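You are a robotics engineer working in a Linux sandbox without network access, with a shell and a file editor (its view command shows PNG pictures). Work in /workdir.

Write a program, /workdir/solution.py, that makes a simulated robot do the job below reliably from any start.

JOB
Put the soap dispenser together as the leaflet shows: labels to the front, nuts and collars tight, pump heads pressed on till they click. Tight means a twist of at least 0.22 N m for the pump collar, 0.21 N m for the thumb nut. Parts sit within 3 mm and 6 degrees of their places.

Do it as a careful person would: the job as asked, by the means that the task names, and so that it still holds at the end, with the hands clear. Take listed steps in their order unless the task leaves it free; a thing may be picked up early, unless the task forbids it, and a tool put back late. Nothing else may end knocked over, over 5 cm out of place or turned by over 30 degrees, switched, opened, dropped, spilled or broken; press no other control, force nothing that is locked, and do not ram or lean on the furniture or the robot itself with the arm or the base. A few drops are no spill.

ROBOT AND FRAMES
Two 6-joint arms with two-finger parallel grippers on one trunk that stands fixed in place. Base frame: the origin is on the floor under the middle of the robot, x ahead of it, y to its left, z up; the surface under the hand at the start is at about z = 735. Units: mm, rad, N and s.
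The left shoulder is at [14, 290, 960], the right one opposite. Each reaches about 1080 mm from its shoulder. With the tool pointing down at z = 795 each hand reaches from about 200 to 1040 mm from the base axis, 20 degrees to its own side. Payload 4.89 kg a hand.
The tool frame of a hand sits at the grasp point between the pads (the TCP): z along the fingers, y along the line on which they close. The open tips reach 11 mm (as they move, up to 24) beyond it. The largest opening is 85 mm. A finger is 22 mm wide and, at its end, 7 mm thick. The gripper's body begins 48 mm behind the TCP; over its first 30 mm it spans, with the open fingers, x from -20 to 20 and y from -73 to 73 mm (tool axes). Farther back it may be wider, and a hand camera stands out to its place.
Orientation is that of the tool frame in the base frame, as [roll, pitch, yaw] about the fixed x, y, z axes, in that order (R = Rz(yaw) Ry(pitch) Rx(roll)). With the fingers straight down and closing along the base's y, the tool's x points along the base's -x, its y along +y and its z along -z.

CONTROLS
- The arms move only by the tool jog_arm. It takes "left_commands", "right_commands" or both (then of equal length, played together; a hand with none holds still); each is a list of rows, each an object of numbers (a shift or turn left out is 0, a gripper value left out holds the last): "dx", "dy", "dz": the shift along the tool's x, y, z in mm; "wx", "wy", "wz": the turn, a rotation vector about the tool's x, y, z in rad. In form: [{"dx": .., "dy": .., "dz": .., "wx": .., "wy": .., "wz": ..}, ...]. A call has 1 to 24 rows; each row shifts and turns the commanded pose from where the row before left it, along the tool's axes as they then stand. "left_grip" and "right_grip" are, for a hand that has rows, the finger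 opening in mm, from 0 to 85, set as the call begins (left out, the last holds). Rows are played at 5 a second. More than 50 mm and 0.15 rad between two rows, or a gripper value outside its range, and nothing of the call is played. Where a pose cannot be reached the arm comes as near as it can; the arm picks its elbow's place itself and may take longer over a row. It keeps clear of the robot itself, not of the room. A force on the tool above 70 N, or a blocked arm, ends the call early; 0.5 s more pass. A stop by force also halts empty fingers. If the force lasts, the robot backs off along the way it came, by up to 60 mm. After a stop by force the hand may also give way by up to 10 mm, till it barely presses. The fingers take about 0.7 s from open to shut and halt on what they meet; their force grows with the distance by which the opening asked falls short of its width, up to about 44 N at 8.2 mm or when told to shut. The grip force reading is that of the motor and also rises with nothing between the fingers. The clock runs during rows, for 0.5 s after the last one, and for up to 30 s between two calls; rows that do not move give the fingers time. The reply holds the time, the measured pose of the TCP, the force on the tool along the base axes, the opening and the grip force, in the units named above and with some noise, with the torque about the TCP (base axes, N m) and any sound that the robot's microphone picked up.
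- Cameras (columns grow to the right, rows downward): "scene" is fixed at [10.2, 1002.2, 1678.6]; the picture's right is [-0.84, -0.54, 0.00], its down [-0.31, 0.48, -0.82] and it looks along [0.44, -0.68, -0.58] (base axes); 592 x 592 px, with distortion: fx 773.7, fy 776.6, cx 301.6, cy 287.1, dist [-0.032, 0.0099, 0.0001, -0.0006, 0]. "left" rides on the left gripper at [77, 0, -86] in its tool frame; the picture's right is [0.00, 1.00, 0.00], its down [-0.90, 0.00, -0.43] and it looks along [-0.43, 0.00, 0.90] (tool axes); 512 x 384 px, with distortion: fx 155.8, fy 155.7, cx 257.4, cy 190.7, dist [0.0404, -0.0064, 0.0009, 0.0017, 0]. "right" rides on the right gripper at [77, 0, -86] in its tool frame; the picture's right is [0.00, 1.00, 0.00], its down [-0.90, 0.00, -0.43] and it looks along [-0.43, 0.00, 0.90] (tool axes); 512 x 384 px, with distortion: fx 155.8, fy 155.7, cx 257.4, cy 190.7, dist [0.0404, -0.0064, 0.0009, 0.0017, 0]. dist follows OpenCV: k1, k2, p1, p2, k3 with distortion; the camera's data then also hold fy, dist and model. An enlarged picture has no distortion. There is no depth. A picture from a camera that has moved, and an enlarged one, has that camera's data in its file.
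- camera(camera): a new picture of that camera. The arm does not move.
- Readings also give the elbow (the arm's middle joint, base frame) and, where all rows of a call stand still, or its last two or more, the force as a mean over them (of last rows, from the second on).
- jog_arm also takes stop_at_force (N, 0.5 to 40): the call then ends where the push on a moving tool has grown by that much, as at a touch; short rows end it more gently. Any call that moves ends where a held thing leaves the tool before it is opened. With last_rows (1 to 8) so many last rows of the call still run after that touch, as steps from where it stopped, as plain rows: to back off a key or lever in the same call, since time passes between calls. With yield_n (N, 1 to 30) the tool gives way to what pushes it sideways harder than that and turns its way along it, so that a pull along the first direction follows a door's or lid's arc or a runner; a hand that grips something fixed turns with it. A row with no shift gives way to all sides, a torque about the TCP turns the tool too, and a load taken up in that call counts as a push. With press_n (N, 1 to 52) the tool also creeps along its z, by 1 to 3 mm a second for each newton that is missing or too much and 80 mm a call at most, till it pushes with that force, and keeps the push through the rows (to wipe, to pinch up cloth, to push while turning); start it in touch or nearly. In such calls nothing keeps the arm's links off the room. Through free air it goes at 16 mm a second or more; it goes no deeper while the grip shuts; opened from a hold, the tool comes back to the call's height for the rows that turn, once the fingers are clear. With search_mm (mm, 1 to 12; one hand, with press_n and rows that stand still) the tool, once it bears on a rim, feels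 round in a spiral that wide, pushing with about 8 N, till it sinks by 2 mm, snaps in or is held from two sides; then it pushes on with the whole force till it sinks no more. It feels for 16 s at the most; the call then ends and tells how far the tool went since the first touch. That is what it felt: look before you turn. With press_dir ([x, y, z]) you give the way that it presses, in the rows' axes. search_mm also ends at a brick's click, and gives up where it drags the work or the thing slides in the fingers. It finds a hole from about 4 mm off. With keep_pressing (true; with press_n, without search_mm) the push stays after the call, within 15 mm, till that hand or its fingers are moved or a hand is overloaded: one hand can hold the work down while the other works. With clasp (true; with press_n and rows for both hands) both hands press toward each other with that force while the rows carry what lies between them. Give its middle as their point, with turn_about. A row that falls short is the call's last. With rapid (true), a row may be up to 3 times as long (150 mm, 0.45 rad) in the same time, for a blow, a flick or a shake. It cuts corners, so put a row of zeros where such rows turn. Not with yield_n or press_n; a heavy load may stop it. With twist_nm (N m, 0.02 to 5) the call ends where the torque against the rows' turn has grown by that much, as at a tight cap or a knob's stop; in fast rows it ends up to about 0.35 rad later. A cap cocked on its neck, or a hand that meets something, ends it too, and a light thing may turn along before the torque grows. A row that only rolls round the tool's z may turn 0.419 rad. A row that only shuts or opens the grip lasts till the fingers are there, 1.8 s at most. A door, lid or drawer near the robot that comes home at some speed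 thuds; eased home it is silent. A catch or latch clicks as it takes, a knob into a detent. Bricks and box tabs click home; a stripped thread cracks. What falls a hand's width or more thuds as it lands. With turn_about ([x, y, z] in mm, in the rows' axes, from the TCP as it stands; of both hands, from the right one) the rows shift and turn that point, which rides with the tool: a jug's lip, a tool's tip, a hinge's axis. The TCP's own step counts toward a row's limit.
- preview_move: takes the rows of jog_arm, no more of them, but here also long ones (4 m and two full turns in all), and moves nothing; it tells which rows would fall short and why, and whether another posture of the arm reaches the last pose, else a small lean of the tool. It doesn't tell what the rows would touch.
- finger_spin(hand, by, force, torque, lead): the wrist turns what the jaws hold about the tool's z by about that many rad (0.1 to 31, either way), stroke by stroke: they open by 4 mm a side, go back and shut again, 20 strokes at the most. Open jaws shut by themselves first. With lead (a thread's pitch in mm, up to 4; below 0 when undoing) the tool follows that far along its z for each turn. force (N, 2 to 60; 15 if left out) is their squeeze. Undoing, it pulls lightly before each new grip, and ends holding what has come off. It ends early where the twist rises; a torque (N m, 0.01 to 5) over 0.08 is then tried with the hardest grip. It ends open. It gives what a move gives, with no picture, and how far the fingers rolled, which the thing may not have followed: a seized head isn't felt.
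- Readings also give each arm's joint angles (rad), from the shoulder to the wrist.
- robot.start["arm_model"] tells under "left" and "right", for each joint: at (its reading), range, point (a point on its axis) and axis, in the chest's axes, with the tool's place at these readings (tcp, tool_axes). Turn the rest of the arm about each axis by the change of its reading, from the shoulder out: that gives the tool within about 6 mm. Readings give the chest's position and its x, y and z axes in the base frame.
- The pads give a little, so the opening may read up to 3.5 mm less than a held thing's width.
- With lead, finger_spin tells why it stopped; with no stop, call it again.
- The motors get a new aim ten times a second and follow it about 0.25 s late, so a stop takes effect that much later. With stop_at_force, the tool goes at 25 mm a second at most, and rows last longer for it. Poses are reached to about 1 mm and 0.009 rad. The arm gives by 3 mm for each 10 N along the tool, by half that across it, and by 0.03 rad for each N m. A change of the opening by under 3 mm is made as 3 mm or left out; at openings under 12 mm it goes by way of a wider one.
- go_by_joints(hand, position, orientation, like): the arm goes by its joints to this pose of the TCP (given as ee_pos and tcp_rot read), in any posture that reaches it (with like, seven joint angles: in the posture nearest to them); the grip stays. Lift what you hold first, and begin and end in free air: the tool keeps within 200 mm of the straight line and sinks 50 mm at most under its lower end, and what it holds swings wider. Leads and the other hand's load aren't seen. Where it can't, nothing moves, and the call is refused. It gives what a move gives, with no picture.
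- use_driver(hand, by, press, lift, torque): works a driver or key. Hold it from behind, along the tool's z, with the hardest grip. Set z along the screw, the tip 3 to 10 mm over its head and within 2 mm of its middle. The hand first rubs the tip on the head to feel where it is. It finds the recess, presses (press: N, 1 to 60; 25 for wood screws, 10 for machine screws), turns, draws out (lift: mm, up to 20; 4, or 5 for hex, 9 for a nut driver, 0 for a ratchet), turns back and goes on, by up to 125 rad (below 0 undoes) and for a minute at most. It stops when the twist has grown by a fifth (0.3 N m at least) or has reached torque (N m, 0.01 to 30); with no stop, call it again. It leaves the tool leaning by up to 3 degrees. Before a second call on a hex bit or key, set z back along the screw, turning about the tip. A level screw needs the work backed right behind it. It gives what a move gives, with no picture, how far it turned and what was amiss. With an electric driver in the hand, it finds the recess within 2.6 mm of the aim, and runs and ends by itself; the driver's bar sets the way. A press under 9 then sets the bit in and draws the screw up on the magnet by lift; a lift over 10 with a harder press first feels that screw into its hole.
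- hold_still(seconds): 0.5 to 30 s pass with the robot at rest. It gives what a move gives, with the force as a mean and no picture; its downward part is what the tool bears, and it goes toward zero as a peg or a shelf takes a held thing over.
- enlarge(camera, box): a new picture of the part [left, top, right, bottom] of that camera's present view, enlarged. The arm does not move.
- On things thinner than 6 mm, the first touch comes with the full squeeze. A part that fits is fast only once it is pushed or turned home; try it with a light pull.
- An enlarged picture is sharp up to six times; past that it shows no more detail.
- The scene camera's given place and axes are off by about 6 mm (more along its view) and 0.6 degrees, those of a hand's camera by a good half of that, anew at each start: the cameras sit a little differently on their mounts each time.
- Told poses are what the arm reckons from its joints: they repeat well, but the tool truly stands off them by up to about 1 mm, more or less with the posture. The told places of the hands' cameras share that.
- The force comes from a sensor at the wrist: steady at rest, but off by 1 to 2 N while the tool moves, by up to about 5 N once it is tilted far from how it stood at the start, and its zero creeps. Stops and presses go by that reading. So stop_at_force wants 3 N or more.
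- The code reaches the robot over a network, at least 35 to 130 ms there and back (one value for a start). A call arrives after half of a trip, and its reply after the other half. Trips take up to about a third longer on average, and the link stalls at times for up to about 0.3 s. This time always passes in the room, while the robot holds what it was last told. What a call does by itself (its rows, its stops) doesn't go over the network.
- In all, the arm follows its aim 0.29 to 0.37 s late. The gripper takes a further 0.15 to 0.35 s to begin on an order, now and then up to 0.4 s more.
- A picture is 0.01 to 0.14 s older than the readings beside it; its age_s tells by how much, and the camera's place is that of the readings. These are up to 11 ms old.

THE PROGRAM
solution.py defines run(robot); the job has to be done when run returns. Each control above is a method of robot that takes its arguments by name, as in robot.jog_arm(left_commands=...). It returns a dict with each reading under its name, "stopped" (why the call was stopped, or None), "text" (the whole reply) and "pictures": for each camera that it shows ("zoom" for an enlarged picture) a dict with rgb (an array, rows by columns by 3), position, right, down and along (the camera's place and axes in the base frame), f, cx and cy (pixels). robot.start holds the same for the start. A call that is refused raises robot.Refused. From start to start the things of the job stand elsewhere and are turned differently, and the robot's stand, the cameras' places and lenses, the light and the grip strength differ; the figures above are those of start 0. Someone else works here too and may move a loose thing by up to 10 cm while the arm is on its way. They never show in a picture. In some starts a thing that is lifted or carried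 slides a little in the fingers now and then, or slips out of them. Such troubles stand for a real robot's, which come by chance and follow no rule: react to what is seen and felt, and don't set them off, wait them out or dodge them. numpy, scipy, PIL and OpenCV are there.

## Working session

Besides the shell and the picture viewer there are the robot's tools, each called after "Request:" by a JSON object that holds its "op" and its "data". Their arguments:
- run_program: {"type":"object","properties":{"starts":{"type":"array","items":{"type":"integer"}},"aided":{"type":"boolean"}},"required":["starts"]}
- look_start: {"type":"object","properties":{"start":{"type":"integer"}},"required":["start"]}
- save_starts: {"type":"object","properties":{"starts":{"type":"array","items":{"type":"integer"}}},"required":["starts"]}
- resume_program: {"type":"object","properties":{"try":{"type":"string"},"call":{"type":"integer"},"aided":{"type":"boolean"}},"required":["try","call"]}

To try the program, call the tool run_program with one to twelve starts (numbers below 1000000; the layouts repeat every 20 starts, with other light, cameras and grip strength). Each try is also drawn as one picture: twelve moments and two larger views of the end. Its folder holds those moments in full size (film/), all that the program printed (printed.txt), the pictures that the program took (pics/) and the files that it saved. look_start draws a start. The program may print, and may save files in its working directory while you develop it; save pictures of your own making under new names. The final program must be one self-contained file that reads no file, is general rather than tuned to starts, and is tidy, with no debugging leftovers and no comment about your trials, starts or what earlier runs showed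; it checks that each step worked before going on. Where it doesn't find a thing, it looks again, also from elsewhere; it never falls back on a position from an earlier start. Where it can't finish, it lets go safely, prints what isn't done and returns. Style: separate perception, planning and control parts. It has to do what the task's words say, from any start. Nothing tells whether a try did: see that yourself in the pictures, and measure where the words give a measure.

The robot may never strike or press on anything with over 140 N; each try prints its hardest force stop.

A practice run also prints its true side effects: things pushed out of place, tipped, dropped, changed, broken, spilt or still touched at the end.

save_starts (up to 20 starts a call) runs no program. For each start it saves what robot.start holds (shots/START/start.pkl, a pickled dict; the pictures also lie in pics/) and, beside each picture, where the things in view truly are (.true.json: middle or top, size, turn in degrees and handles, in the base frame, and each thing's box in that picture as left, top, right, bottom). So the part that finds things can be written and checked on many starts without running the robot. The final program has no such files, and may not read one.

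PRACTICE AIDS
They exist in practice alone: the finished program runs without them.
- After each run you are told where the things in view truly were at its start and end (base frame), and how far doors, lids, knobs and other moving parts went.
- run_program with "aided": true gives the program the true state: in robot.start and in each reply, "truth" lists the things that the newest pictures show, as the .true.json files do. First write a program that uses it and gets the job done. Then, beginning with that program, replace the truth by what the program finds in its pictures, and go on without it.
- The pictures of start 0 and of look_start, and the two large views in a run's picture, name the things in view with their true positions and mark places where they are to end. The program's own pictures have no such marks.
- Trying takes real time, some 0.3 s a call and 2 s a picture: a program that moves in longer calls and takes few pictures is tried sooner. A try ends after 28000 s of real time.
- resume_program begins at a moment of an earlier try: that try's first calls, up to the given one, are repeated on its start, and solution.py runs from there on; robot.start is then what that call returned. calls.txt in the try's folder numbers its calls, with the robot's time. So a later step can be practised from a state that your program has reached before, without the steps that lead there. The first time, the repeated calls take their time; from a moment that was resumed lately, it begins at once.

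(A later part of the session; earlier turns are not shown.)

```bash
cd /workdir && cat src/30_vision.py src/40_world.py
```

```text
# =============================================================================
# Perception: outlines of the shapes are matched to the edges in the pictures
# =============================================================================

FLAT = (20, 20, 0.01, 1e-5, 1e-5, 0.3)  # how freely a fit may shift and turn a thing, by axis
FREE = (20, 20, 20, 0.3, 0.3, 0.3)


class Hue(NamedTuple):
    low: float
    high: float
    saturation: float  # the least
    mix: tuple         # of red, green and blue that makes it stand out


HUES = {"green": Hue(70, 150, 0.25, (-0.5, 1, -0.5)), "orange": Hue(8, 42, 0.3, (1, -0.6, -0.4)),
        "purple": Hue(240, 300, 0.18, (0.2, -1, 0.8))}


class Body(NamedTuple):
    shape: Shape
    pose: np.ndarray
    tint: str = ""

    @property
    def middle(self):
        return apply(self.pose, self.shape.middle)

    @property
    def points(self):
        return apply(self.pose, self.shape.points)

    def at(self, pose):
        return self._replace(pose=pose)

    def distance(self, points):
        return self.shape.distance(apply(inverse(self.pose), points))


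class Match(NamedTuple):
    score: float
    pose: np.ndarray


def sample(image, pixels):
    return cv2.remap(image, np.ascontiguousarray(pixels, np.float32), None, cv2.INTER_LINEAR)


class View:
    """An undistorted picture, the place it was taken from and the bodies that ride in front of the camera."""

    def __init__(self, picture, mount, grey, blinds):
        self.rgb, self.focal = picture["rgb"], picture["f"]
        self.size = np.array(self.rgb.shape[1::-1])
        self.centre = np.array([picture["cx"], picture["cy"]]) - 0.5
        axes = Rotation.from_matrix(np.column_stack([picture[axis] for axis in ("right", "down", "along")]))
        self.pose = shift(picture["position"]) @ turn(axes.as_rotvec()) @ mount
        self.grey = np.percentile(self.rgb[:len(self.rgb) // 2], 60, axis=(0, 1)) if grey is None else grey
        self.blinds, self.slope_cache, self.field_cache = blinds, {}, {}

    @cached_property
    def balanced(self):
        return (self.rgb / self.grey).astype(np.float32)

    @cached_property
    def hsv(self):
        return cv2.cvtColor(cv2.GaussianBlur(self.balanced, (0, 0), 1.0), cv2.COLOR_RGB2HSV)

    def tinted(self, tint):
        hue, saturation, value = cv2.split(self.hsv)
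        if tint not in HUES:
            return (value < 0.6) & (saturation < 0.4)
        low, high, least, _ = HUES[tint]
        return (hue > low) & (hue < high) & (saturation > least) & (saturation * value > 0.1)

    def slopes(self, blur, tint):
        """Colour gradients along the columns and rows, in units of the picture's grain."""
        tones = np.sqrt(self.balanced + 0.15)
        if tint in HUES:
            tones = 0.1 * tones + (self.balanced @ np.float32(HUES[tint].mix))[..., None] * np.float32([1, -1, 0])
        smooth = cv2.GaussianBlur(tones, (0, 0), blur)
        across, down = cv2.Sobel(smooth, cv2.CV_32F, 1, 0), cv2.Sobel(smooth, cv2.CV_32F, 0, 1)
        grain = float(np.sqrt(np.median((across[::4, ::4] ** 2 + down[::4, ::4] ** 2).sum(-1)))) + 0.02 / blur
        return across / grain, down / grain

    def field(self, blur, tint):
        """Edge directions as doubled angles, of length one on a clear edge next to that tint."""
        blur = float(1.3 ** round(np.log(max(blur, 1.0)) / np.log(1.3)))
        if (blur, tint) not in self.field_cache:
            across, down = self.slopes(blur, tint)
            field = np.dstack([dot(across, across) - dot(down, down), 2 * dot(across, down)])
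            energy = length(field)
            field /= (np.maximum(energy, cv2.GaussianBlur(energy, (0, 0), 1.5 * blur)) + 4)[..., None]
            if tint:
                size = int(2 * blur + 2) * 2 + 1
                field *= cv2.dilate(self.tinted(tint).astype(np.uint8), np.ones((size, size), np.uint8))[..., None]
            self.field_cache[blur, tint] = field
        return self.field_cache[blur, tint]

    def project(self, points):
        local = apply(inverse(self.pose), points)
        return local[..., :2] / np.maximum(local[..., 2:], 1) * self.focal + self.centre

    def scale(self, points):
        """Pixels to a millimetre at those points."""
        return self.focal / np.maximum((points - origin(self.pose)) @ self.pose[:3, 2], 30)

    def sees(self, points, covers=()):
        pixels, eye = self.project(points), origin(self.pose)
        seen = (pixels > 3).all(-1) & (pixels < self.size - 4).all(-1)
        rays = unit(points - eye)
        for cover in (*self.blinds, *covers):
            offset = cover.middle - eye
            near = seen & (offset @ offset - (rays @ offset) ** 2 < cover.shape.radius ** 2)
            if near.any():
                back = inverse(cover.pose)
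                seen[near] = ~cover.shape.hides(apply(back, points[near]), apply(back, eye), -0.6)
        return seen

    def outline(self, body, covers=None):
        """Contour points, their outward directions, and the share of the contour that the covers leave in sight."""
        points, outward, shown = body.shape.contours(apply(inverse(body.pose), origin(self.pose)))
        points, outward = apply(body.pose, points[shown]), outward[shown] @ body.pose[:3, :3].T
        seen = np.ones(len(points), bool) if covers is None else self.sees(points, covers)
        return points[seen], outward[seen], seen.sum() / max(len(seen), 1)

    def agreement(self, points, outward, offsets, blur, tint):
        """How well the edges follow an outline to within a blur (mm), for each of several shifts of it."""
        axes, field = self.pose[:3, :3], self.field(blur * np.median(self.scale(points)), tint)
        cos, sin = unit((outward @ axes)[:, :2]).T
        local = apply(inverse(self.pose), points).astype(np.float32) + (offsets @ axes).astype(np.float32)[:, None]
        pixels = local[..., :2] * (np.float32(self.focal) / np.maximum(local[..., 2:], 1))
        found = sample(field, pixels + self.centre.astype(np.float32)).reshape(len(offsets), -1)
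        return found @ np.column_stack([cos ** 2 - sin ** 2, 2 * cos * sin]).ravel().astype(np.float32) / len(points)

    def pulls(self, body, covers, reach):
        """Per contour point: its place, pixels gained per mm moved, pixels to the nearest edge, and a weight."""
        points, outward, _ = self.outline(body, covers)
        if not len(points):
            return points, outward, np.zeros(0), np.zeros(0)
        if body.tint not in self.slope_cache:
            self.slope_cache[body.tint] = self.slopes(1.2, body.tint)
        normals, scale = (outward @ self.pose[:3, :3])[:, :2], self.scale(points)
        span = np.ceil(max(2.0, reach * np.median(scale)))
        steps = np.arange(-span - 0.5, span + 0.6, 0.5)
        pixels = self.project(points)[:, None] + unit(normals)[:, None] * steps[:, None]
        strength = length(sum(sample(slope, pixels) * normal[:, None, None]
                              for slope, normal in zip(self.slope_cache[body.tint], unit(normals).T)))
        before, here, after = strength[:, :-2], strength[:, 1:-1], strength[:, 2:]
        merit = here * ((here > before) & (here >= after)) * np.exp(-(steps[1:-1] / span) ** 2)
        best = np.arange(len(points)), merit.argmax(1)
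        before, here, after, valid = before[best], here[best], after[best], merit[best] > 0
        offsets = steps[1:-1][best[1]] + valid * 0.25 * (before - after) / np.minimum(before - 2 * here + after, -1e-6)
        return points, outward * (scale / length(normals))[:, None], offsets, valid * here ** 2 / (here ** 2 + 12)

    def paleness(self, body, face, covers):
        """The share of a coloured part's front that is printed over; None if the front can't be made out."""
        middle, width, height, _ = face
        spots = apply(body.pose, [middle + x * X + z * Z for x in spaced(width, 0.7) for z in spaced(height, 0.7)])
        seen = self.sees(spots, covers)
        facing = unit(origin(self.pose) - spots.mean(0)) @ -body.pose[:3, 1]
        if seen.mean() < 0.6 or facing < 0.3 or facing * height * self.scale(spots.mean(0)) < 7:
            return None
        saturation = sample(self.hsv, self.project(spots[seen])[None])[0, :, 1]
        return float(np.mean(saturation < max(0.7 * np.percentile(saturation, 90), HUES[body.tint].saturation)))


def score(views, body, covers=(), enough=0.3):
    """From 0 to 1, how clearly the pictures show that body; less if they hold too little of its outline."""
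    total = seen = 0.0
    for view in views:
        points, outward, share = view.outline(body, covers)
        if len(points):
            total += share * view.agreement(points, outward, np.zeros((1, 3)), 0.3, body.tint)[0]
            seen += share
    return float(total / max(seen, enough))


def robust_step(rows, offsets, weights, state, freedom):
    """The change of state that best explains the offsets, with little heed to stray ones."""
    step, prior = np.zeros(len(state)), 1 / np.square(freedom)
    for tolerance in np.geomspace(max(np.abs(offsets).max(initial=0), 1.5), 1.5, 6):
        trust = weights / (1 + ((offsets - rows @ step) / tolerance) ** 2) ** 2
        step = np.linalg.solve(rows.T @ (rows * trust[:, None]) + np.diag(prior),
                               rows.T @ (trust * offsets) - prior * state)
    return step


def twist_rows(points, gains, pivot, axes):
    return np.hstack([gains @ axes, np.cross(points - pivot, gains) @ axes])


def twisted(body, twist, axes=AXES):
    return body.at(shift(axes @ twist[:3]) @ turned(body.pose, axes @ twist[3:], body.middle))


def refine(views, body, reach, covers=(), freedom=FLAT, axes=AXES):
    """The pose, within reach of the body's, at which its outline lies on the edges."""
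    state, moved = np.zeros(6), body
    for share in (1, 0.7, 0.5, 0.3, 0.2, 0.15):
        pulls = [view.pulls(moved, covers, share * reach) for view in views]
        points, gains, offsets, weights = (np.concatenate(column) for column in zip(*pulls))
        state += robust_step(twist_rows(points, gains, moved.middle, axes), offsets, weights, state, freedom)
        moved = twisted(body, state, axes)
    return moved.pose


def calibrate(views, body):
    """How the camera sits on its mount, and where the body lies, so that all views agree. Corrects the views."""
    freedom = np.r_[FLAT, 6, 6, 6, 0.008, 0.008, 0.008]
    told, state, moved = [view.pose for view in views], np.zeros(12), body
    for reach in (14, 11, 8, 6, 4, 3, 2, 1.5, 1, 0.7, 0.5):
        blocks = []
        for view in views:
            points, gains, offsets, weights = view.pulls(moved, (), reach)
            by_mount = -twist_rows(points, gains, origin(view.pose), view.pose[:3, :3])
            blocks.append((np.hstack([twist_rows(points, gains, moved.middle, AXES), by_mount]), offsets, weights))
        state += robust_step(*(np.concatenate(column) for column in zip(*blocks)), state, freedom)
        moved, mount = twisted(body, state[:6]), shift(state[6:9]) @ turn(state[9:])
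        for view, pose in zip(views, told):
            view.pose = pose @ mount
    return mount, moved


def yaws_of(kind, pose, reach=np.pi):
    """The turns about the vertical that have to be tried to find a part that rests like that."""
    upright = abs(pose[2, 2]) > 0.98
    if upright and not kind.looks_alike:
        return [0.0]
    arms = (kind.shape.points - kind.shape.middle) @ pose[:2, :3].T
    reach = min(reach, np.pi / kind.looks_alike) if upright else reach
    count = int(np.ceil(reach * length(arms).max() / (1.5 * kind.grain)))
    return np.arange(-count, count + 1) * reach / max(count, 1)


def sweep(view, bodies, offsets, grain, covers=None):
    """For each of the bodies, the shift among the offsets at which the picture shows it best."""
    matches = []
    for body in bodies:
        points, outward, _ = view.outline(body, covers)
        if len(points) >= 8:
            some = np.linspace(0, len(points) - 1, min(len(points), 90)).astype(int)
            scores = view.agreement(points[some], outward[some], offsets, grain / 2, body.tint)
            matches.append(Match(float(scores.max()), shift(offsets[scores.argmax()]) @ body.pose))
    return matches


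def distinct(matches, count, apart):
    """The best few matches that differ from each other."""
    kept = []
    for match in sorted(matches, key=lambda m: -m.score):
        if len(kept) == count:
            break
        if all(length(origin(match.pose - other.pose)) > apart or abs(match.pose - other.pose)[:3, :3].max() > 0.3
               for other in kept):
            kept.append(match)
    return kept


def polish(views, body, matches, grain, covers, count=3, enough=0.3, **options):
    """The best matches, refined and scored afresh, best first."""
    poses = [refine(views, body.at(match.pose), 1.5 * grain, covers, **options)
             for match in distinct(matches, count, 1.5 * grain)]
    return distinct([Match(score(views, body.at(pose), covers, enough), pose) for pose in poses], count, grain)


def find_near(views, kind, body, covers, reach, yaw_reach, **options):
    """The best match for a body that may have slid and turned on what it rests on."""
    tries = [twisted(body, np.r_[0, 0, 0, yaw * Z]) for yaw in yaws_of(kind, body.pose, yaw_reach)]
    offsets = lattice(reach, kind.grain)
    matches = [match for view in views for match in sweep(view, tries, offsets, kind.grain, covers)]
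    return polish(views, body, [Match(1, body.pose)] + matches, kind.grain, covers, **options)[0]


def find_in_hand(view, kind, load, tool):
    """The best match for a part that may have slid and swivelled between the pads."""
    axes, pads = tool[:3, :3], apply(tool, 15 * Z)
    count = int(0.4 * kind.shape.radius / kind.grain)
    tries = [load.at(turned(load.pose, angle * axes[:, 1], pads)) for angle in np.linspace(-0.4, 0.4, 2 * count + 1)]
    rough = sweep(view, tries, lattice(14, kind.grain / 2, axes.T[::2]), kind.grain / 2, ())
    freedom = (3, 1, 3, 0.003, 0.05, 0.003 if kind.looks_alike != 1 else 0.1)
    return polish([view], load, [Match(1, load.pose)] + rough, kind.grain / 2, (), 4, 0.1, freedom=freedom, axes=axes)[0]


def resting(kind, up):
    """The part resting on the plane z = 0 with that own direction up, its middle over the origin."""
    pose = swing(unit(np.asarray(up, float)), Z)
    middle = apply(pose, kind.shape.middle)
    return shift(-middle[0], -middle[1], -apply(pose, kind.shape.points)[:, 2].min()) @ pose


def candidates(view, kind, body, spots, covers):
    """Rough matches for a body that rests, as it does at the origin, on any of the spots."""
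    spots = spots[view.sees(spots + body.middle)]
    if body.tint:
        from_tint = cv2.distanceTransform((~view.tinted(body.tint)).astype(np.uint8), cv2.DIST_L2, 3)
        columns, rows = view.project(spots + body.middle).astype(int).T
        spots = spots[from_tint[rows, columns] < 0.3 * min(kind.shape.radius, 80) * view.scale(spots)]
    spots = spots[view.sees(spots + body.middle * 1.5, covers)]
    poses = [turn(yaw * Z) @ body.pose for yaw in yaws_of(kind, body.pose)]
    tiles = np.floor(spots[:, :2] / (60 + 0.5 * kind.shape.radius)) @ (1, 1000)
    matches = []
    for tile in np.unique(tiles):
        inside = spots[tiles == tile]
        tries = [body.at(shift(inside.mean(0)) @ pose) for pose in poses]
        matches += distinct(sweep(view, tries, inside - inside.mean(0), kind.grain), 3, 2 * kind.grain)
    return matches
# =============================================================================
# Perception: what is known of the work place
# =============================================================================


class Part:
    def __init__(self, kind, tint=""):
        self.kind, self.tint = kind, tint
        self.pose = None      # None while its place isn't known
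        self.lost_at = None   # where it went missing
        self.seat = None      # set once it rests on the stand
        self.blank = set()    # sides that were seen to bear no print
        self.front_known = kind.face is None

    def __str__(self):
        return f"{self.tint} {self.kind.name}" if self.tint in HUES else self.kind.name

    @property
    def body(self):
        return Body(self.kind.shape, self.pose, self.tint)

    def side(self, index):
        """Its pose if that side were its front."""
        return self.pose @ turn(2 * np.pi * index / self.kind.looks_alike * Z)

    def forget_front(self):
        self.blank, self.front_known = set(), self.kind.face is None

    def lose(self, point):
        self.pose, self.seat, self.lost_at = None, None, point
        self.forget_front()


def merged(bodies):
    whole = Shape([])
    for body in bodies:
        whole = whole.joined(body.shape, body.pose)
    return whole


class World:
    def __init__(self):
        self.bench, self.stand = Part(BENCH), Part(STAND, "black")
        self.parts = [Part(seat.kind, seat.tint) for step in LEAFLET for seat in step]
        self.bar = next(part for part in self.parts if part.kind is BAR)

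    @property
    def mounted(self):
        return [part for part in self.parts if part.seat]

    @property
    def missing(self):
        """What hasn't been found, large things first, since they explain most of a picture."""
        return sorted((part for part in (self.stand, *self.parts) if part.pose is None),
                      key=lambda part: -part.kind.shape.radius)

    def bodies(self, *without):
        if self.bench.pose is None:
            return []
        known = [part for part in (self.bench, self.stand, *self.parts) if part.pose is not None]
        return [Body(SURROUNDINGS, self.bench.pose)] + [part.body for part in known if part not in without]

    def obstacles(self, *without):
        return merged([Body(TABLE_TOP, np.eye(4)), *self.bodies(*without)])

    def assembly(self):
        shape = STAND.shape
        for part in self.mounted:
            shape = shape.joined(part.kind.shape, inverse(self.stand.pose) @ part.pose)
        return Body(shape, self.stand.pose)

    def base_of(self, seat):
        return next((part for part in self.mounted
                     if part.kind.name == seat.kind.sits_on and part.seat.place[0] == seat.place[0]), None)

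    def seat_pose(self, seat):
        pose, base = self.stand.pose @ shift(seat.place), self.base_of(seat)
        return placed(pose, np.r_[base.pose[:2, 3], pose[2, 3]]) if base else pose

    def level(self, points):
        """The height of the board or the table under each point."""
        local = apply(inverse(self.bench.pose), points)
        return np.where((abs(local[..., 0]) < 420) & (abs(local[..., 1] - 85) < 140), BOARD, TABLE)

    def spots(self, centre, reach, step):
        """Places on the board or the table round a point."""
        spots = centre + lattice(reach, step)
        spots[:, 2] = self.level(spots)
        return spots

    def follow_stand(self, views):
        """Finds the stand anew, with all that is on it."""
        covers = self.bodies(self.stand, *self.mounted)
        match = find_near(views, STAND, self.assembly(), covers, 115, 0.6)
        if match.score < STAND.clear:
            return False
        motion = match.pose @ inverse(self.stand.pose)
        for part in (self.stand, *self.mounted):
            part.pose = motion @ part.pose
        return True

    def follow(self, part, views, reach=None):
        """Finds a part anew close to where it was."""
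        kind, covers = part.kind, self.bodies(part)
        yaw_reach = 0.6 if reach is None else reach / kind.shape.radius
        match = find_near(views, kind, part.body, covers, reach or min(115, kind.shape.radius), yaw_reach)
        if match.score < kind.clear:
            return False
        if gap(match.pose, part.pose)[0] > 12:
            part.forget_front()
        part.pose = match.pose
        self.read_front(part, views)
        return True

    def read_front(self, part, views):
        """Tells the front of a tag or bottle by its print, or by all other sides being blank."""
        if part.front_known:
            return
        sides, covers = set(range(part.kind.looks_alike)), self.bodies(part)
        printed = set()
        for view, side in itertools.product(views, sides):
            paleness = view.paleness(part.body.at(part.side(side)), part.kind.face, covers)
            if paleness is not None:
                (printed if paleness > part.kind.face.pale else part.blank).add(side)
        fronts = printed - part.blank or sides - part.blank
        if len(fronts) == 1:
            part.pose, part.front_known = part.side(fronts.pop()), True
        elif not fronts:
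            part.forget_front()

    def discover(self, part, views, centre, reach, ups):
        """Looks for a part in its nests, then on the board and table round a point."""
        kind, covers = part.kind, self.bodies()
        nests = [self.bench.pose @ shift(nest) for nest in kind.nests]
        if self.adopt(part, views, [find_near(views, kind, part.body.at(nest), covers, 4, 0) for nest in nests]):
            return True
        spots = self.spots(centre, reach, kind.grain)
        rough = [match for view in views for up in ups
                 for match in candidates(view, kind, part.body.at(resting(kind, up)), spots, covers)]
        rough = self.possible(part, rough)
        return self.adopt(part, views, polish(views, part.body, rough, kind.grain, covers, 12, 0.7))

    def possible(self, part, matches):
        """The matches that don't put the part inside something else."""
        obstacles = self.obstacles(part, self.bench)
        best = sorted(matches, key=lambda match: -match.score)[:200]
        inner = (part.kind.shape.points[::4] + part.kind.shape.middle) / 2
        return [match for match in best if np.mean(obstacles.distance(apply(match.pose, inner)) < 0) < 0.05]

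    def adopt(self, part, views, matches):
        for match in self.possible(part, matches)[:1]:
            if match.score >= 1.1 * part.kind.clear:
                part.pose = match.pose
                self.read_front(part, views)
        return part.pose is not None
```

```bash
cd /workdir && cat src/50_planning.py dev/trace.py dev/build.py dev/sub.py dev/ims.py
```

```text
# =============================================================================
# Planning: reach, grasps, viewpoints and routes
# =============================================================================

HOVER = 50         # distance from which a part or a seat is looked at before the hand closes in
SLACK = 12         # by how much the open fingers are wider than a part
ROLL_LIMIT = 2.92
CAMERA = np.array([77, 0, -86])
SIGHT = unit(np.array([-0.3, 0, 1]))  # a line of sight, in the tool's frame, that is well clear of the fingers


class Setback(Exception):
    """A step didn't work; it may be tried again."""


class GiveUp(Exception):
    """The job can't be finished."""


class Chain:
    """The kinematics of one arm, in its elbow-up posture."""

    def __init__(self, model, chest):
        points, axes = apply(chest, model["point"]), np.array(model["axis"]) @ chest[:3, :3].T
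        self.base, self.mirror = points[0], -np.sign(axes[0, 2])
        self.upper, self.fore = (length(np.cross(points[b] - points[a], axes[1])) for a, b in ((1, 3), (3, 4)))
        self.offset = (points[6] - points[0]) @ axes[1]
        self.wrist = abs((points[6] - points[5]) @ axes[5])
        self.hand = abs((apply(chest, model["tcp"]) - points[5]) @ axes[6])

    def solve(self, poses):
        """For tool poses: the elbow's bend (0 if out of reach), the wrist's roll and points along the links."""
        forward, along = poses[..., :3, 0], poses[..., :3, 2]
        centre = poses[..., :3, 3] - self.hand * along - self.base
        azimuth = np.arctan2(centre[..., 1], centre[..., 0]) - np.arcsin(
            np.clip(self.offset / length(centre[..., :2]), -1, 1))
        out = np.stack([np.cos(azimuth), np.sin(azimuth), 0 * azimuth], -1)
        axis = np.cross(Z, out)
        link = unit(np.cross(along, axis))
        joint = centre - self.wrist * link - self.offset * axis
        bend = np.arccos(np.clip(
            (dot(joint, joint) - self.upper ** 2 - self.fore ** 2) / (2 * self.upper * self.fore), -1, 1))
        lean = np.arctan2(dot(joint, out), joint[..., 2]) - np.arctan2(
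            self.fore * np.sin(bend), self.upper + self.fore * np.cos(bend))
        elbow = self.upper * (np.sin(lean)[..., None] * out + np.cos(lean)[..., None] * Z)
        roll = np.arctan2(self.mirror * dot(np.cross(link, forward), along), -dot(link, forward))
        links = [centre - self.wrist * link] + [joint + share * (elbow - joint) for share in (0, 0.2, 0.4)]
        return bend, roll, self.base + np.stack(links, -2)

    def strain(self, poses, least_bend=0.3):
        """How awkward the poses are; infinite where they can't be taken."""
        bend, roll, _ = self.solve(poses)
        tilt = np.arccos(np.clip(-poses[..., 2, 2], -1, 1))
        possible = (bend > least_bend) & (bend < 2.6) & (abs(roll) < ROLL_LIMIT) & (tilt < 1.05)
        return np.where(possible, 1.5 * tilt + 0.12 * abs(roll) + 2 * np.maximum(0.6 - bend, 0), np.inf)

    def roll(self, pose):
        return float(self.solve(pose)[1])

    def rolled(self, pose, roll):
        return pose @ turn(self.mirror * (self.roll(pose) - roll) * Z)

    def within_reach(self, pose):
        """The pose, drawn toward the shoulder as far as it takes to reach it."""
        roll = self.roll(pose)
        for _ in range(40):
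            if self.solve(pose)[0] > 0.28:
                break
            pose = shift(5 * unit((self.base - origin(pose)) * (1, 1, 0))) @ pose
        return self.rolled(pose, roll)

    def line(self, start, end, step, turn_step=0.14):
        """Poses along a straight line, with the wrist rolling the way that its limits allow."""
        tilt, rolls = turn_of(swing(start[:3, 2], end[:3, 2])), (self.roll(start), self.roll(end))
        way = origin(end) - origin(start)

        def at(share):
            pose = placed(turn(share * tilt) @ start, origin(start) + share * way)
            return self.rolled(pose, np.interp(share, (0, 1), rolls))

        probes = [at(share) for share in np.linspace(0, 1, 7)]
        turning = 6 * max(gap(a, b)[1] for a, b in itertools.pairwise(probes))
        count = max(1, int(np.ceil(max(length(way) / step, turning / turn_step))))
        return [at(index / count) for index in range(1, count + 1)]

    def room(self, poses, balls, obstacles):
        """For each pose, the clearance of the points among the balls, and that of the true balls and the links."""
        spots = balls[:, :3] @ poses[:, :3, :3].transpose(0, 2, 1) + poses[:, None, :3, 3]
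        gaps, bulky = obstacles.distance(spots) - balls[:, 3], balls[:, 3] > 0
        links = obstacles.distance(self.solve(poses)[2]).min(1) - 70
        return gaps[:, ~bulky].min(1), np.minimum(gaps[:, bulky].min(1), links)


class Transfer(NamedTuple):
    side: str
    grasp: Grasp
    goal: np.ndarray
    cost: float


def equivalents(kind, pose):
    """The poses in which a part is as good as in that one."""
    count = 1 if kind.face else kind.looks_alike or len(ALL_ROUND)
    return np.array([pose @ turn(2 * np.pi * index / count * Z) for index in range(count)])


def aligned(kind, goal, pose):
    """The equivalent of the goal that takes the least turn from that pose."""
    offset = inverse(goal) @ pose
    yaw = np.arctan2(offset[1, 0] - offset[0, 1], offset[0, 0] + offset[1, 1])
    if kind.looks_alike:
        period = 2 * np.pi / (1 if kind.face else kind.looks_alike)
        yaw = period * round(yaw / period)
    return goal @ turn(yaw * Z)


class Planner:
    def __init__(self, world, chains):
        self.world, self.chains = world, chains

    def grasp_costs(self, chain, kind, poses, lift, obstacles=None, usable=True):
        """By pose of the part and by grasp, how hard it is to come, hold the part there and go."""
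        tools = poses[:, None] @ np.array([grasp.tool for grasp in kind.grasps])
        stations = (tools, tools @ shift(-HOVER * Z), raised(tools, lift))
        costs = np.where(usable, np.max([chain.strain(station) for station in stations], axis=0), np.inf)
        levers = (poses @ shift(kind.shape.middle * Z))[:, None, :3, 3] - (tools @ shift(15 * Z))[..., :3, 3]
        costs += np.maximum(abs(dot(np.cross(levers, Z), tools[..., :3, 1])) - 15, 0) / 8
        known = {}
        for index in zip(*np.nonzero(np.isfinite(costs))) if obstacles else ():
            key = (np.round(tools[index], 2) + 0.0).tobytes()
            if key not in known:
                known[key] = self.crowding(chain, tools[index], kind.grasps[index[1]].width, obstacles)
            costs[index] += known[key]
        return costs

    @staticmethod
    def crowding(chain, tool, width, obstacles):
        depths = (fingertip(width) - fingertip(width + SLACK), -HOVER / 2)
        poses = np.array([tool @ shift(depth * Z) for depth in depths])
        fingers, bulk = (gaps.min() for gaps in chain.room(poses, hand_balls(width + SLACK), obstacles))
        return 2 / (fingers + 1) + 8 / (bulk + 3) if fingers > 0.3 and bulk > 0 else np.inf

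    def transfer(self, part, goals, onward=0.0):
        """The best way to take a part from where it is to one of the goals; None if there is none."""
        kind, best = part.kind, None
        here, there = self.world.obstacles(), self.world.obstacles(part)
        for side, chain in self.chains.items():
            taking = self.grasp_costs(chain, kind, part.pose[None], kind.entry + 15, here)
            leaving = self.grasp_costs(chain, kind, goals, kind.entry + HOVER, there, np.isfinite(taking))
            costs = 0.7 * taking + leaving + [grasp.cost for grasp in kind.grasps] + np.reshape(onward, (-1, 1))
            goal, grasp = np.unravel_index(costs.argmin(), costs.shape)
            if costs[goal, grasp] < (best.cost if best else np.inf):
                best = Transfer(side, kind.grasps[grasp], goals[goal], costs[goal, grasp])
        return best

    def resting_places(self, part):
        """Poses in which a part can be set down with room round it, and what speaks against each."""
        kind, world = part.kind, self.world
        if kind.nests:
            taken = [other.pose for other in world.parts if other is not part and other.pose is not None]
            nests = [world.bench.pose @ shift(nest) for nest in kind.nests]
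            poses = [nest @ turn(yaw * Z) for nest in nests if all(gap(nest, pose)[0] > 30 for pose in taken)
                     for yaw in np.radians((0, 180) if kind.looks_alike else ALL_ROUND)]
            return np.reshape(poses, (-1, 4, 4)), np.array([gap(pose, part.pose)[0] / 400 for pose in poses])
        things = merged([Body(FIXTURES, world.bench.pose), *world.bodies(part, world.bench)])
        spots = world.spots(origin(world.bench.pose), 540, 15)
        spots = spots[(np.ptp(world.level(spots[:, None] + lattice(45, 30)), axis=1) == 0) & (spots[:, 0] > TABLE_FRONT)]
        room = np.minimum(things.distance(spots), things.distance(spots + 80 * Z))
        ways = length(spots - part.body.middle) + length(spots - origin(world.bench.pose))
        costs = np.where(room > 45, 200 / np.clip(room, 45, 120) + ways / 400, np.inf)
        chosen = []
        for index in np.argsort(costs)[:np.isfinite(costs).sum()]:
            if len(chosen) < 14 and all(length(spots[index] - spots[other]) > 90 for other in chosen):
                chosen.append(index)
        rests = [turn(yaw * Z) @ resting(kind, up) @ turn(roll * Z) for up in kind.ups for yaw in np.radians(ALL_ROUND[::2])
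                 for roll in np.radians(SQUARE[:kind.looks_alike if kind.face and not up[2] else 1])]
        places = [(shift(spots[index]) @ rest, costs[index]) for index in chosen for rest in rests]
        poses, costs = map(np.array, zip(*places))
        points = np.array([apply(pose, kind.shape.points[::8]) for pose in poses])
        free = (things.distance(points).min(1) > 15) & (np.ptp(world.level(points), axis=1) == 0)
        return poses[free], costs[free]

    def relay(self, part, seat_pose):
        """A move to the resting place from which the part gets to its seat most easily; None if there is none."""
        kind, obstacles = part.kind, self.world.obstacles(part)
        places, costs = self.resting_places(part)
        if not len(places):
            return None
        tables = [self.grasp_costs(chain, kind, places, kind.entry + 25) for chain in self.chains.values()]
        onward = np.full(len(places), np.inf)
        for chain, table in zip(self.chains.values(), tables):
            seating = self.grasp_costs(chain, kind, equivalents(kind, seat_pose), kind.entry + HOVER, obstacles)
            onward = np.minimum(onward, np.where(places[:, 2, 2] > 0.9, (table + seating.min(0)).min(1), np.inf))
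        for table in 2 * tables:
            onward = np.minimum(onward, 4 + (table + (table + onward[:, None]).min(0)).min(1))
        useful = np.isfinite(onward)
        return self.transfer(part, places[useful], (costs + onward)[useful]) if useful.any() else None

    def over(self, point, prefer):
        """The arm that can work straight down on a point."""
        poses = np.array([shift(point + height * Z) @ DOWN for height in (0, HOVER)])
        costs = {side: chain.strain(poses).max() + 0.5 * (side != prefer) for side, chain in self.chains.items()}
        if not np.isfinite(min(costs.values())):
            raise Setback("no arm reaches straight down on it")
        return min(costs, key=costs.get)

    def viewpoint(self, point, distance, sight, starts):
        """The arm, among those with a start given, and its pose to see a point roughly along that sight."""
        turns = [turn(out * Y) @ turn(yaw * Z) @ turn(tilt * Y) @ DOWN for yaw in np.radians(ALL_ROUND[::2])
                 for tilt, out in ((0, 0), (0.3, 0), (-0.3, 0), (-0.6, 0), (0, -0.4))]
        poses = np.array([placed(pose, point - pose[:3, :3] @ (CAMERA + (distance + extra) * SIGHT))
                          for pose in turns for extra in (0, 50, 110)])
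        eyes = poses[:, :3, :3] @ CAMERA + poses[:, :3, 3]
        obstacles, options = self.world.obstacles(), []
        misses = 5 * length(unit(point - eyes) - unit(sight)) + length(point - eyes) / 200
        for side, start in starts.items():
            chain = self.chains[side]
            costs = chain.strain(poses) + misses + length(poses[:, :3, 3] - origin(start)) / 600
            for index in np.argsort(costs)[:np.isfinite(costs).sum()]:
                if poses[index, 2, 3] > BOARD + 170 and np.min(chain.room(poses[[index]], hand_balls(85), obstacles)) > 25:
                    options.append((costs[index], side, poses[index]))
                    break
        if not options:
            raise Setback("no arm gets a view of it")
        return min(options, key=lambda option: option[0])[1:]

    def route(self, side, start, goal, balls, obstacles, step):
        """Poses that lead up, across and down to the goal, well clear of everything."""
        chain = self.chains[side]
        distance, angle = gap(start, goal)
        if distance < 20 and angle < 0.3 and abs(chain.roll(start) - chain.roll(goal)) < 1:
            return chain.line(start, goal, step)
        lowest = max(start[2, 3], goal[2, 3], BOARD + 175 if distance > 120 else 0)
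        best_room, best = 0, None
        for level in lowest + np.arange(0, 260, 20):
            corners = [start, *(chain.within_reach(raised(p, level - p[2, 3])) for p in (start, goal)), goal]
            legs = [np.array([a] + chain.line(a, b, 25)) for a, b in itertools.pairwise(corners)]
            up, across, down = (np.minimum(*chain.room(leg, balls, obstacles)) for leg in legs)
            room = min(across.min(), 24 * up.min() / np.clip(up[0], 0.5, 8) if up[0] > 0.5 else 24,
                       24 * down.min() / np.clip(down[-1], 0.5, 8) if down[-1] > 0.5 else 24)
            if room > best_room and chain.solve(legs[1])[0].min() > 0.15:
                best_room, best = room, corners
            if best_room > 20:
                break
        if best is None:
            raise Setback("there is no free way for the arm")
        return [pose for a, b in itertools.pairwise(best) for pose in chain.line(a, b, step)]


# ---- development trace (not part of the final program) ----
import time as _time, pickle as _pickle, traceback as _tb, os as _os
np.set_printoptions(precision=2, suppress=True, linewidth=200)
_N = [0, 0]; _IMS = []; _T0 = _time.time(); _A = []
def _pp(T): return '(%.1f %.1f %.1f yaw %.1f tilt %.1f)' % (*origin(T), heading(T[:3, 0]) / DEG, angle_between(T[:3, 2], Z) / DEG)
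def _draw(v, items, covers, text):
    im = (255 * (v.rgb[:, :, ::-1] / 255.) ** .7).astype(np.uint8).copy()
    for b in items:
        for p in v.project(v.outline(b, covers)[0]): cv2.circle(im, tuple(np.round(p * 16).astype(int)), 8, (0, 0, 255), -1, cv2.LINE_AA, 4)
    _N[1] += 1
    cv2.putText(im, '%d/%d %s' % (_N[1], _N[0], text), (4, 14), 0, .5, (255, 0, 0), 1, cv2.LINE_AA)
    _IMS.append((_N[1], _N[0], text, cv2.imencode('.jpg', im, [1, 85])[1].tobytes()))
    return _N[1]
class _Robot:
    def __init__(s, r): s.r = r; s.start = r.start; s.Refused = r.Refused
    def __getattr__(s, name):
        def call(**k):
            r = getattr(s.r, name)(**k); _N[0] += 1
            if name == 'jog_arm':
                a = 'left' if 'left_commands' in k else 'right'
                heard = [l for l in r['text'].split('\n') if 'heard' in l]
                opts = {x.split('_')[-1]: round(y, 2) for x, y in k.items() if 'comm' not in x}
                print('    #%d t%.0f %s n%d %s p%s F%s Mz%.2f w%.1f g%.0f %s %s' % (_N[0], r['time_s'], a[0], len(k[a + '_commands']), opts or '', r[a + '_ee_pos'], r[a + '_contact_force'], r[a + '_wrist_torque'][2], r[a + '_grip_width'], r[a + '_gripper_force'], ('STOP ' + r['stopped'][:60]) if r['stopped'] else '', heard or ''))
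            return r
        return call
def _wrap(cls, name, after):
    f = getattr(cls, name)
    def g(self, *a, **k):
        return after(f, self, *a, **k)
    setattr(cls, name, g)
_near = find_near
def find_near(views, kind, body, covers, reach, yaw_reach, **o):
    m = _near(views, kind, body, covers, reach, yaw_reach, **o)
    n = [_draw(v, [body.at(m.pose)], covers, '%s %.2f' % (kind.name, m.score)) for v in views] if yaw_reach else ''
    print('  near', kind.name, n, 'score %.2f' % m.score, _pp(m.pose), 'moved', origin(m.pose) - origin(body.pose), '%.1f' % (gap(m.pose, body.pose)[1] / DEG))
    return m
_inhand = find_in_hand
def find_in_hand(view, kind, load, tool):
    m = _inhand(view, kind, load, tool)
    print('  inhand', kind.name, _draw(view, [load.at(m.pose)], (), 'hand %s %.2f' % (kind.name, m.score)), 'score %.2f was %.2f' % (m.score, score([view], load, (), .1)), (load.at(m.pose).middle - load.middle) @ tool[:3, :3], turn_of(m.pose @ inverse(load.pose)) @ tool[:3, :3] / DEG)
    return m
def _adopt(f, self, part, views, matches):
    r = f(self, part, views, matches)
    if matches: print('  adopt', part, r, [round(m.score, 2) for m in matches[:4]], _pp(part.pose if r else matches[0].pose), [_draw(v, [part.body.at(part.pose if r else matches[0].pose)], (), 'search %s' % part) for v in views] if part.lost_at is not None or not r and len(matches) > 3 else '')
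    return r
_wrap(World, 'adopt', _adopt)
def _say(f, self, *a, **k):
    print(f.__name__.upper(), '#%d' % _N[0], *[_pp(x) if isinstance(x, np.ndarray) and x.shape == (4, 4) else 'w%d tilt %.0f' % (x.width, angle_between(x.tool[:3, 2], -Z) / DEG) if isinstance(x, Grasp) else (x.kind.name, x.place) if isinstance(x, Seat) else x if isinstance(x, Part) else '' for x in a], 'real %.0f' % (_time.time() - _T0))
    if f.__name__ in ('pick', 'fasten', 'search', 'inspect'): _keep()
    return f(self, *a, **k)
for _n in ('pick', 'mount', 'set_down', 'fasten', 'free_hand', 'inspect'):
    if hasattr(Assembler, _n): _wrap(Assembler, _n, _say)
for _n in ('search', 'find_front'): _wrap(Scout, _n, _say)
_STATES = {}
_SEATS = [s for st in LEAFLET for s in st]
def _keep():
    if not _A: return
    a = _A[0]; w = a.world
    _STATES[_N[0]] = copy.deepcopy(([{**{k: v for k, v in vars(p).items() if k != 'kind'}, 'seat': None if p.seat is None else _SEATS.index(p.seat)} for p in (w.bench, w.stand, *w.parts)], {s: (x.mount, x.grey) for s, x in a.arms.items()}))
def _init(f, self, robot):
    f(self, robot); _A.append(self)
    if _RESUME:
        parts, arms = _pickle.loads(_RESUME); w = self.world
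        for p, d in zip((w.bench, w.stand, *w.parts), parts): vars(p).update(d); p.seat = None if p.seat is None else _SEATS[p.seat]
        for s, x in self.arms.items(): x.mount, x.grey = arms[s]
        self.scout.survey = lambda: None
_wrap(Assembler, '__init__', _init)
_run = run
def run(robot):
    if _RESUME: robot.start['pictures'] = {s: robot.camera(camera=s)['pictures'][s] for s in ('left', 'right')}; robot.start.update(_pickle.loads(_MODEL)); _N[0] = _CALL + 2
    try: _run(_Robot(robot))
    except BaseException: print(_tb.format_exc())
    _keep()
    _pickle.dump(_IMS, open('ims.pkl', 'wb')); _pickle.dump(_STATES, open('states.pkl', 'wb'))
    print('real %.0f' % (_time.time() - _T0)); print('.' * 2600)
import glob,sys,pickle
s='\n\n'.join(open(f).read() for f in sorted(glob.glob('/workdir/src/*.py')))
if sys.argv[1:2]!=['final']:
    s+='\n_RESUME=None\n'
    if len(sys.argv)>2:
        st=pickle.load(open('/workdir/shots/0/start.pkl','rb'))
        s+='_RESUME=%r\n_CALL=%s\n_MODEL=%r\n'%(pickle.dumps(pickle.load(open(sys.argv[1]+'/states.pkl','rb'))[int(sys.argv[2])]),sys.argv[2],pickle.dumps({k:st[k] for k in ('arm_model','chest position')}))
    s+=open('/workdir/dev/trace.py').read()
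compile(s,'solution.py','exec'); open('/workdir/solution.py','w').write(s)
def sub(f,a,b):
    import glob
    f=glob.glob('/workdir/src/%s*'%f)[0] if f.isdigit() else f
    s=open(f).read(); assert s.count(a)>=1,(f,a); open(f,'w').write(s.replace(a,b))
def cut(f,a,b,new):
    import glob
    f=glob.glob('/workdir/src/%s*'%f)[0] if f.isdigit() else f
    s=open(f).read(); i=s.index(a); j=s.index(b,i+1) if b else len(s); open(f,'w').write(s[:i]+new+s[j:])
"""ims.py run [numbers | text]: montage of the annotated pictures"""
import sys,pickle,cv2,numpy as np,glob,re
out=[]
for run in sys.argv[1].split(','):
    I=pickle.load(open(sorted(glob.glob('/workdir/runs/*%s/ims.pkl'%run))[-1],'rb'))
    for a in sys.argv[2:]:
        if re.fullmatch(r'\d+-\d+',a): lo,hi=map(int,a.split('-')); out+=[i for i in I if lo<=i[0]<=hi]
        else: out+=[i for i in I if (i[0]==int(a) if a.isdigit() else re.search(a,i[2]))]
ims=[cv2.imdecode(np.frombuffer(i[3],np.uint8),1) for i in out][:20]; c=min(len(ims),3 if len(ims)<10 else 4)
while len(ims)%c: ims.append(ims[0]*0)
m=np.vstack([np.hstack(ims[i:i+c]) for i in range(0,len(ims),c)])
if c==4: m=cv2.resize(m,None,fx=.8,fy=.8,interpolation=cv2.INTER_AREA)
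cv2.imwrite('/workdir/viz/a.png',m)
```

```bash
cd /workdir && grep -nE "STOP|Trying|PICK|MOUNT|SET_DOWN|Giving|SEARCH" runs/014_start100/printed.txt | cut -c1-220 | head -90; echo; grep -nE "STOP|Trying|PICK|MOUNT|SET_DOWN|Giving|SEARCH" runs/014_start5/printed.txt | cut -c1-220 | tail -12
```

```text
57:PICK #32 green name tag w46 tilt 0 real 114
65:MOUNT #39 ('name tag', (-78, -38.9, 12)) (623.1 -1.2 759.0 yaw -89.6 tilt 0.0) real 126
80:PICK #52 orange name tag w46 tilt 0 real 154
88:MOUNT #59 ('name tag', (0, -38.9, 12)) (625.3 -78.4 759.0 yaw -89.5 tilt 0.0) real 165
103:PICK #72 purple name tag w46 tilt 0 real 192
111:MOUNT #79 ('name tag', (78, -38.9, 12)) (626.0 -155.9 759.0 yaw -89.7 tilt 0.0) real 206
124:PICK #90 green bottle w24 tilt 0 real 235
133:MOUNT #98 ('bottle', (-78, 0, 12)) (662.9 0.2 759.0 yaw -89.5 tilt 0.0) real 253
145:PICK #109 orange bottle w24 tilt 45 real 288
153:SET_DOWN #116 (502.2 400.5 735.0 yaw 180.0 tilt 0.0) real 303
159:    #122 t224 l n13 {'force': 4} p[495.5, 389.0, 872.1] F[0.8, 0.0, -1.1] Mz0.04 w24.1 g41 STOP stopped in row 13 (left hand): the force on the tool changed 
167:PICK #128 orange bottle w24 tilt 0 real 328
175:MOUNT #135 ('bottle', (0, 0, 12)) (662.9 -77.8 759.0 yaw -89.7 tilt 0.0) real 341
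182:    #143 t261 l n12 {'force': 6} p[663.7, -78.5, 893.5] F[0.1, -0.1, 0.7] Mz0.02 w24.1 g40 STOP stopped in row 12 (left hand): the force on the tool changed 
187:PICK #146 purple bottle w54 tilt 35 real 371
195:SET_DOWN #153 (682.2 415.5 735.0 yaw -60.0 tilt 0.0) real 385
201:    #159 t290 l n13 {'force': 4} p[681.3, 414.6, 822.3] F[0.0, 0.5, 0.0] Mz-0.03 w55.4 g45 STOP stopped in row 13 (left hand): the force on the tool changed 
206:PICK #162 purple bottle w24 tilt 0 real 407
214:MOUNT #169 ('bottle', (78, 0, 12)) (664.1 -155.8 759.0 yaw -89.7 tilt 0.0) real 418
221:    #177 t316 l n12 {'force': 6} p[663.6, -156.5, 919.1] F[0.2, -0.1, 0.9] Mz0.08 w24.1 g41 STOP stopped in row 5 (left hand): the force on the tool changed  
223:    #179 t318 l n10 {'force': 9} p[663.9, -156.5, 918.9] F[0.3, 0.1, 0.8] Mz0.12 w24.1 g41 STOP stopped in row 4 (left hand): the force on the tool changed  
229:Trying again: the purple bottle isn't where it was put.
231:SEARCH #184 purple bottle real 477
259:    #227 t398 r n5 {'grip': 85.0} p[293.5, -691.3, 1073.9] F[0.3, 2.5, 0.7] Mz0.00 w75.6 g1 STOP stopped in row 5 (right hand): the force on the tool passed  
260:Trying again: the right arm was stopped: stopped in row 5 (right hand): the force on the tool passed its limit at 101 N (the readings are from after the stop); the commanded pose is now the measured one.
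262:SEARCH #227 purple bottle real 555
264:Trying again: the right arm fell short of its goal.
266:SEARCH #228 purple bottle real 560
296:    #273 t475 r n5 {'grip': 85.0} p[295.2, -685.8, 1072.2] F[-1.1, 6.2, 1.4] Mz0.01 w84.2 g0 STOP stopped in row 5 (right hand): the force on the tool passed  
297:Trying again: the right arm was stopped: stopped in row 5 (right hand): the force on the tool passed its limit at 105 N (the readings are from after the stop); the commanded pose is now the measured one.
299:SEARCH #273 purple bottle real 635
329:    #318 t550 r n5 {'grip': 85.0} p[292.6, -689.9, 1074.4] F[-0.4, -0.3, 1.0] Mz0.00 w77.0 g0 STOP stopped in row 5 (right hand): the force on the tool passed  
330:Trying again: the right arm was stopped: stopped in row 5 (right hand): the force on the tool passed its limit at 102 N (the readings are from after the stop); the commanded pose is now the measured one.
332:SEARCH #318 purple bottle real 711
362:    #363 t627 r n5 {'grip': 85.0} p[294.9, -685.0, 1072.6] F[-0.8, 1.0, 1.5] Mz-0.01 w85.3 g0 STOP stopped in row 5 (right hand): the force on the tool passed  
363:Trying again: the right arm was stopped: stopped in row 5 (right hand): the force on the tool passed its limit at 242 N (the readings are from after the stop); the commanded pose is now the measured one.
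365:SEARCH #363 purple bottle real 786
395:    #408 t704 r n5 {'grip': 85.0} p[294.5, -685.3, 1073.8] F[-1.7, 3.7, 1.3] Mz-0.03 w85.3 g0 STOP stopped in row 5 (right hand): the force on the tool passed  
396:Trying again: the right arm was stopped: stopped in row 5 (right hand): the force on the tool passed its limit at 166 N (the readings are from after the stop); the commanded pose is now the measured one.
398:SEARCH #408 purple bottle real 865
428:    #453 t780 r n5 {'grip': 85.0} p[294.7, -692.9, 1074.5] F[-0.9, 4.5, 3.8] Mz0.01 w72.7 g0 STOP stopped in row 5 (right hand): the force on the tool passed  
429:Trying again: the right arm was stopped: stopped in row 5 (right hand): the force on the tool passed its limit at 120 N (the readings are from after the stop); the commanded pose is now the measured one.
431:SEARCH #453 purple bottle real 941
433:Trying again: the right arm fell short of its goal.
435:SEARCH #454 purple bottle real 945
465:    #499 t857 r n5 {'grip': 85.0} p[295.3, -692.4, 1074.2] F[-2.7, 5.7, 0.5] Mz-0.10 w73.1 g0 STOP stopped in row 5 (right hand): the force on the tool passed  
466:Trying again: the right arm was stopped: stopped in row 5 (right hand): the force on the tool passed its limit at 115 N (the readings are from after the stop); the commanded pose is now the measured one.
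468:SEARCH #499 purple bottle real 1021
498:    #544 t934 r n5 {'grip': 85.0} p[295.5, -691.8, 1072.9] F[-0.8, 5.1, 4.8] Mz0.06 w75.2 g1 STOP stopped in row 5 (right hand): the force on the tool passed  
499:Trying again: the right arm was stopped: stopped in row 5 (right hand): the force on the tool passed its limit at 107 N (the readings are from after the stop); the commanded pose is now the measured one.
501:Giving up: the bottle doesn't go on.

80:PICK #52 orange name tag w46 tilt 0 real 153
88:MOUNT #59 ('name tag', (0, -38.9, 12)) (657.7 -14.8 759.0 yaw -89.7 tilt 0.0) real 164
103:PICK #72 purple name tag w46 tilt 0 real 197
111:MOUNT #79 ('name tag', (78, -38.9, 12)) (658.4 -92.6 759.0 yaw -89.6 tilt 0.0) real 211
124:PICK #90 green bottle w24 tilt 0 real 237
133:MOUNT #98 ('bottle', (-78, 0, 12)) (696.4 63.6 759.0 yaw -89.7 tilt 0.0) real 253
151:PICK #114 orange bottle w24 tilt 0 real 296
159:MOUNT #121 ('bottle', (0, 0, 12)) (695.7 -14.1 759.0 yaw -89.8 tilt 0.0) real 310
172:PICK #132 purple bottle w24 tilt 0 real 337
180:MOUNT #139 ('bottle', (78, 0, 12)) (696.1 -92.0 759.0 yaw -89.7 tilt 0.0) real 350
185:Trying again: the left arm fell short of its goal.
187:Giving up: holding.
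```

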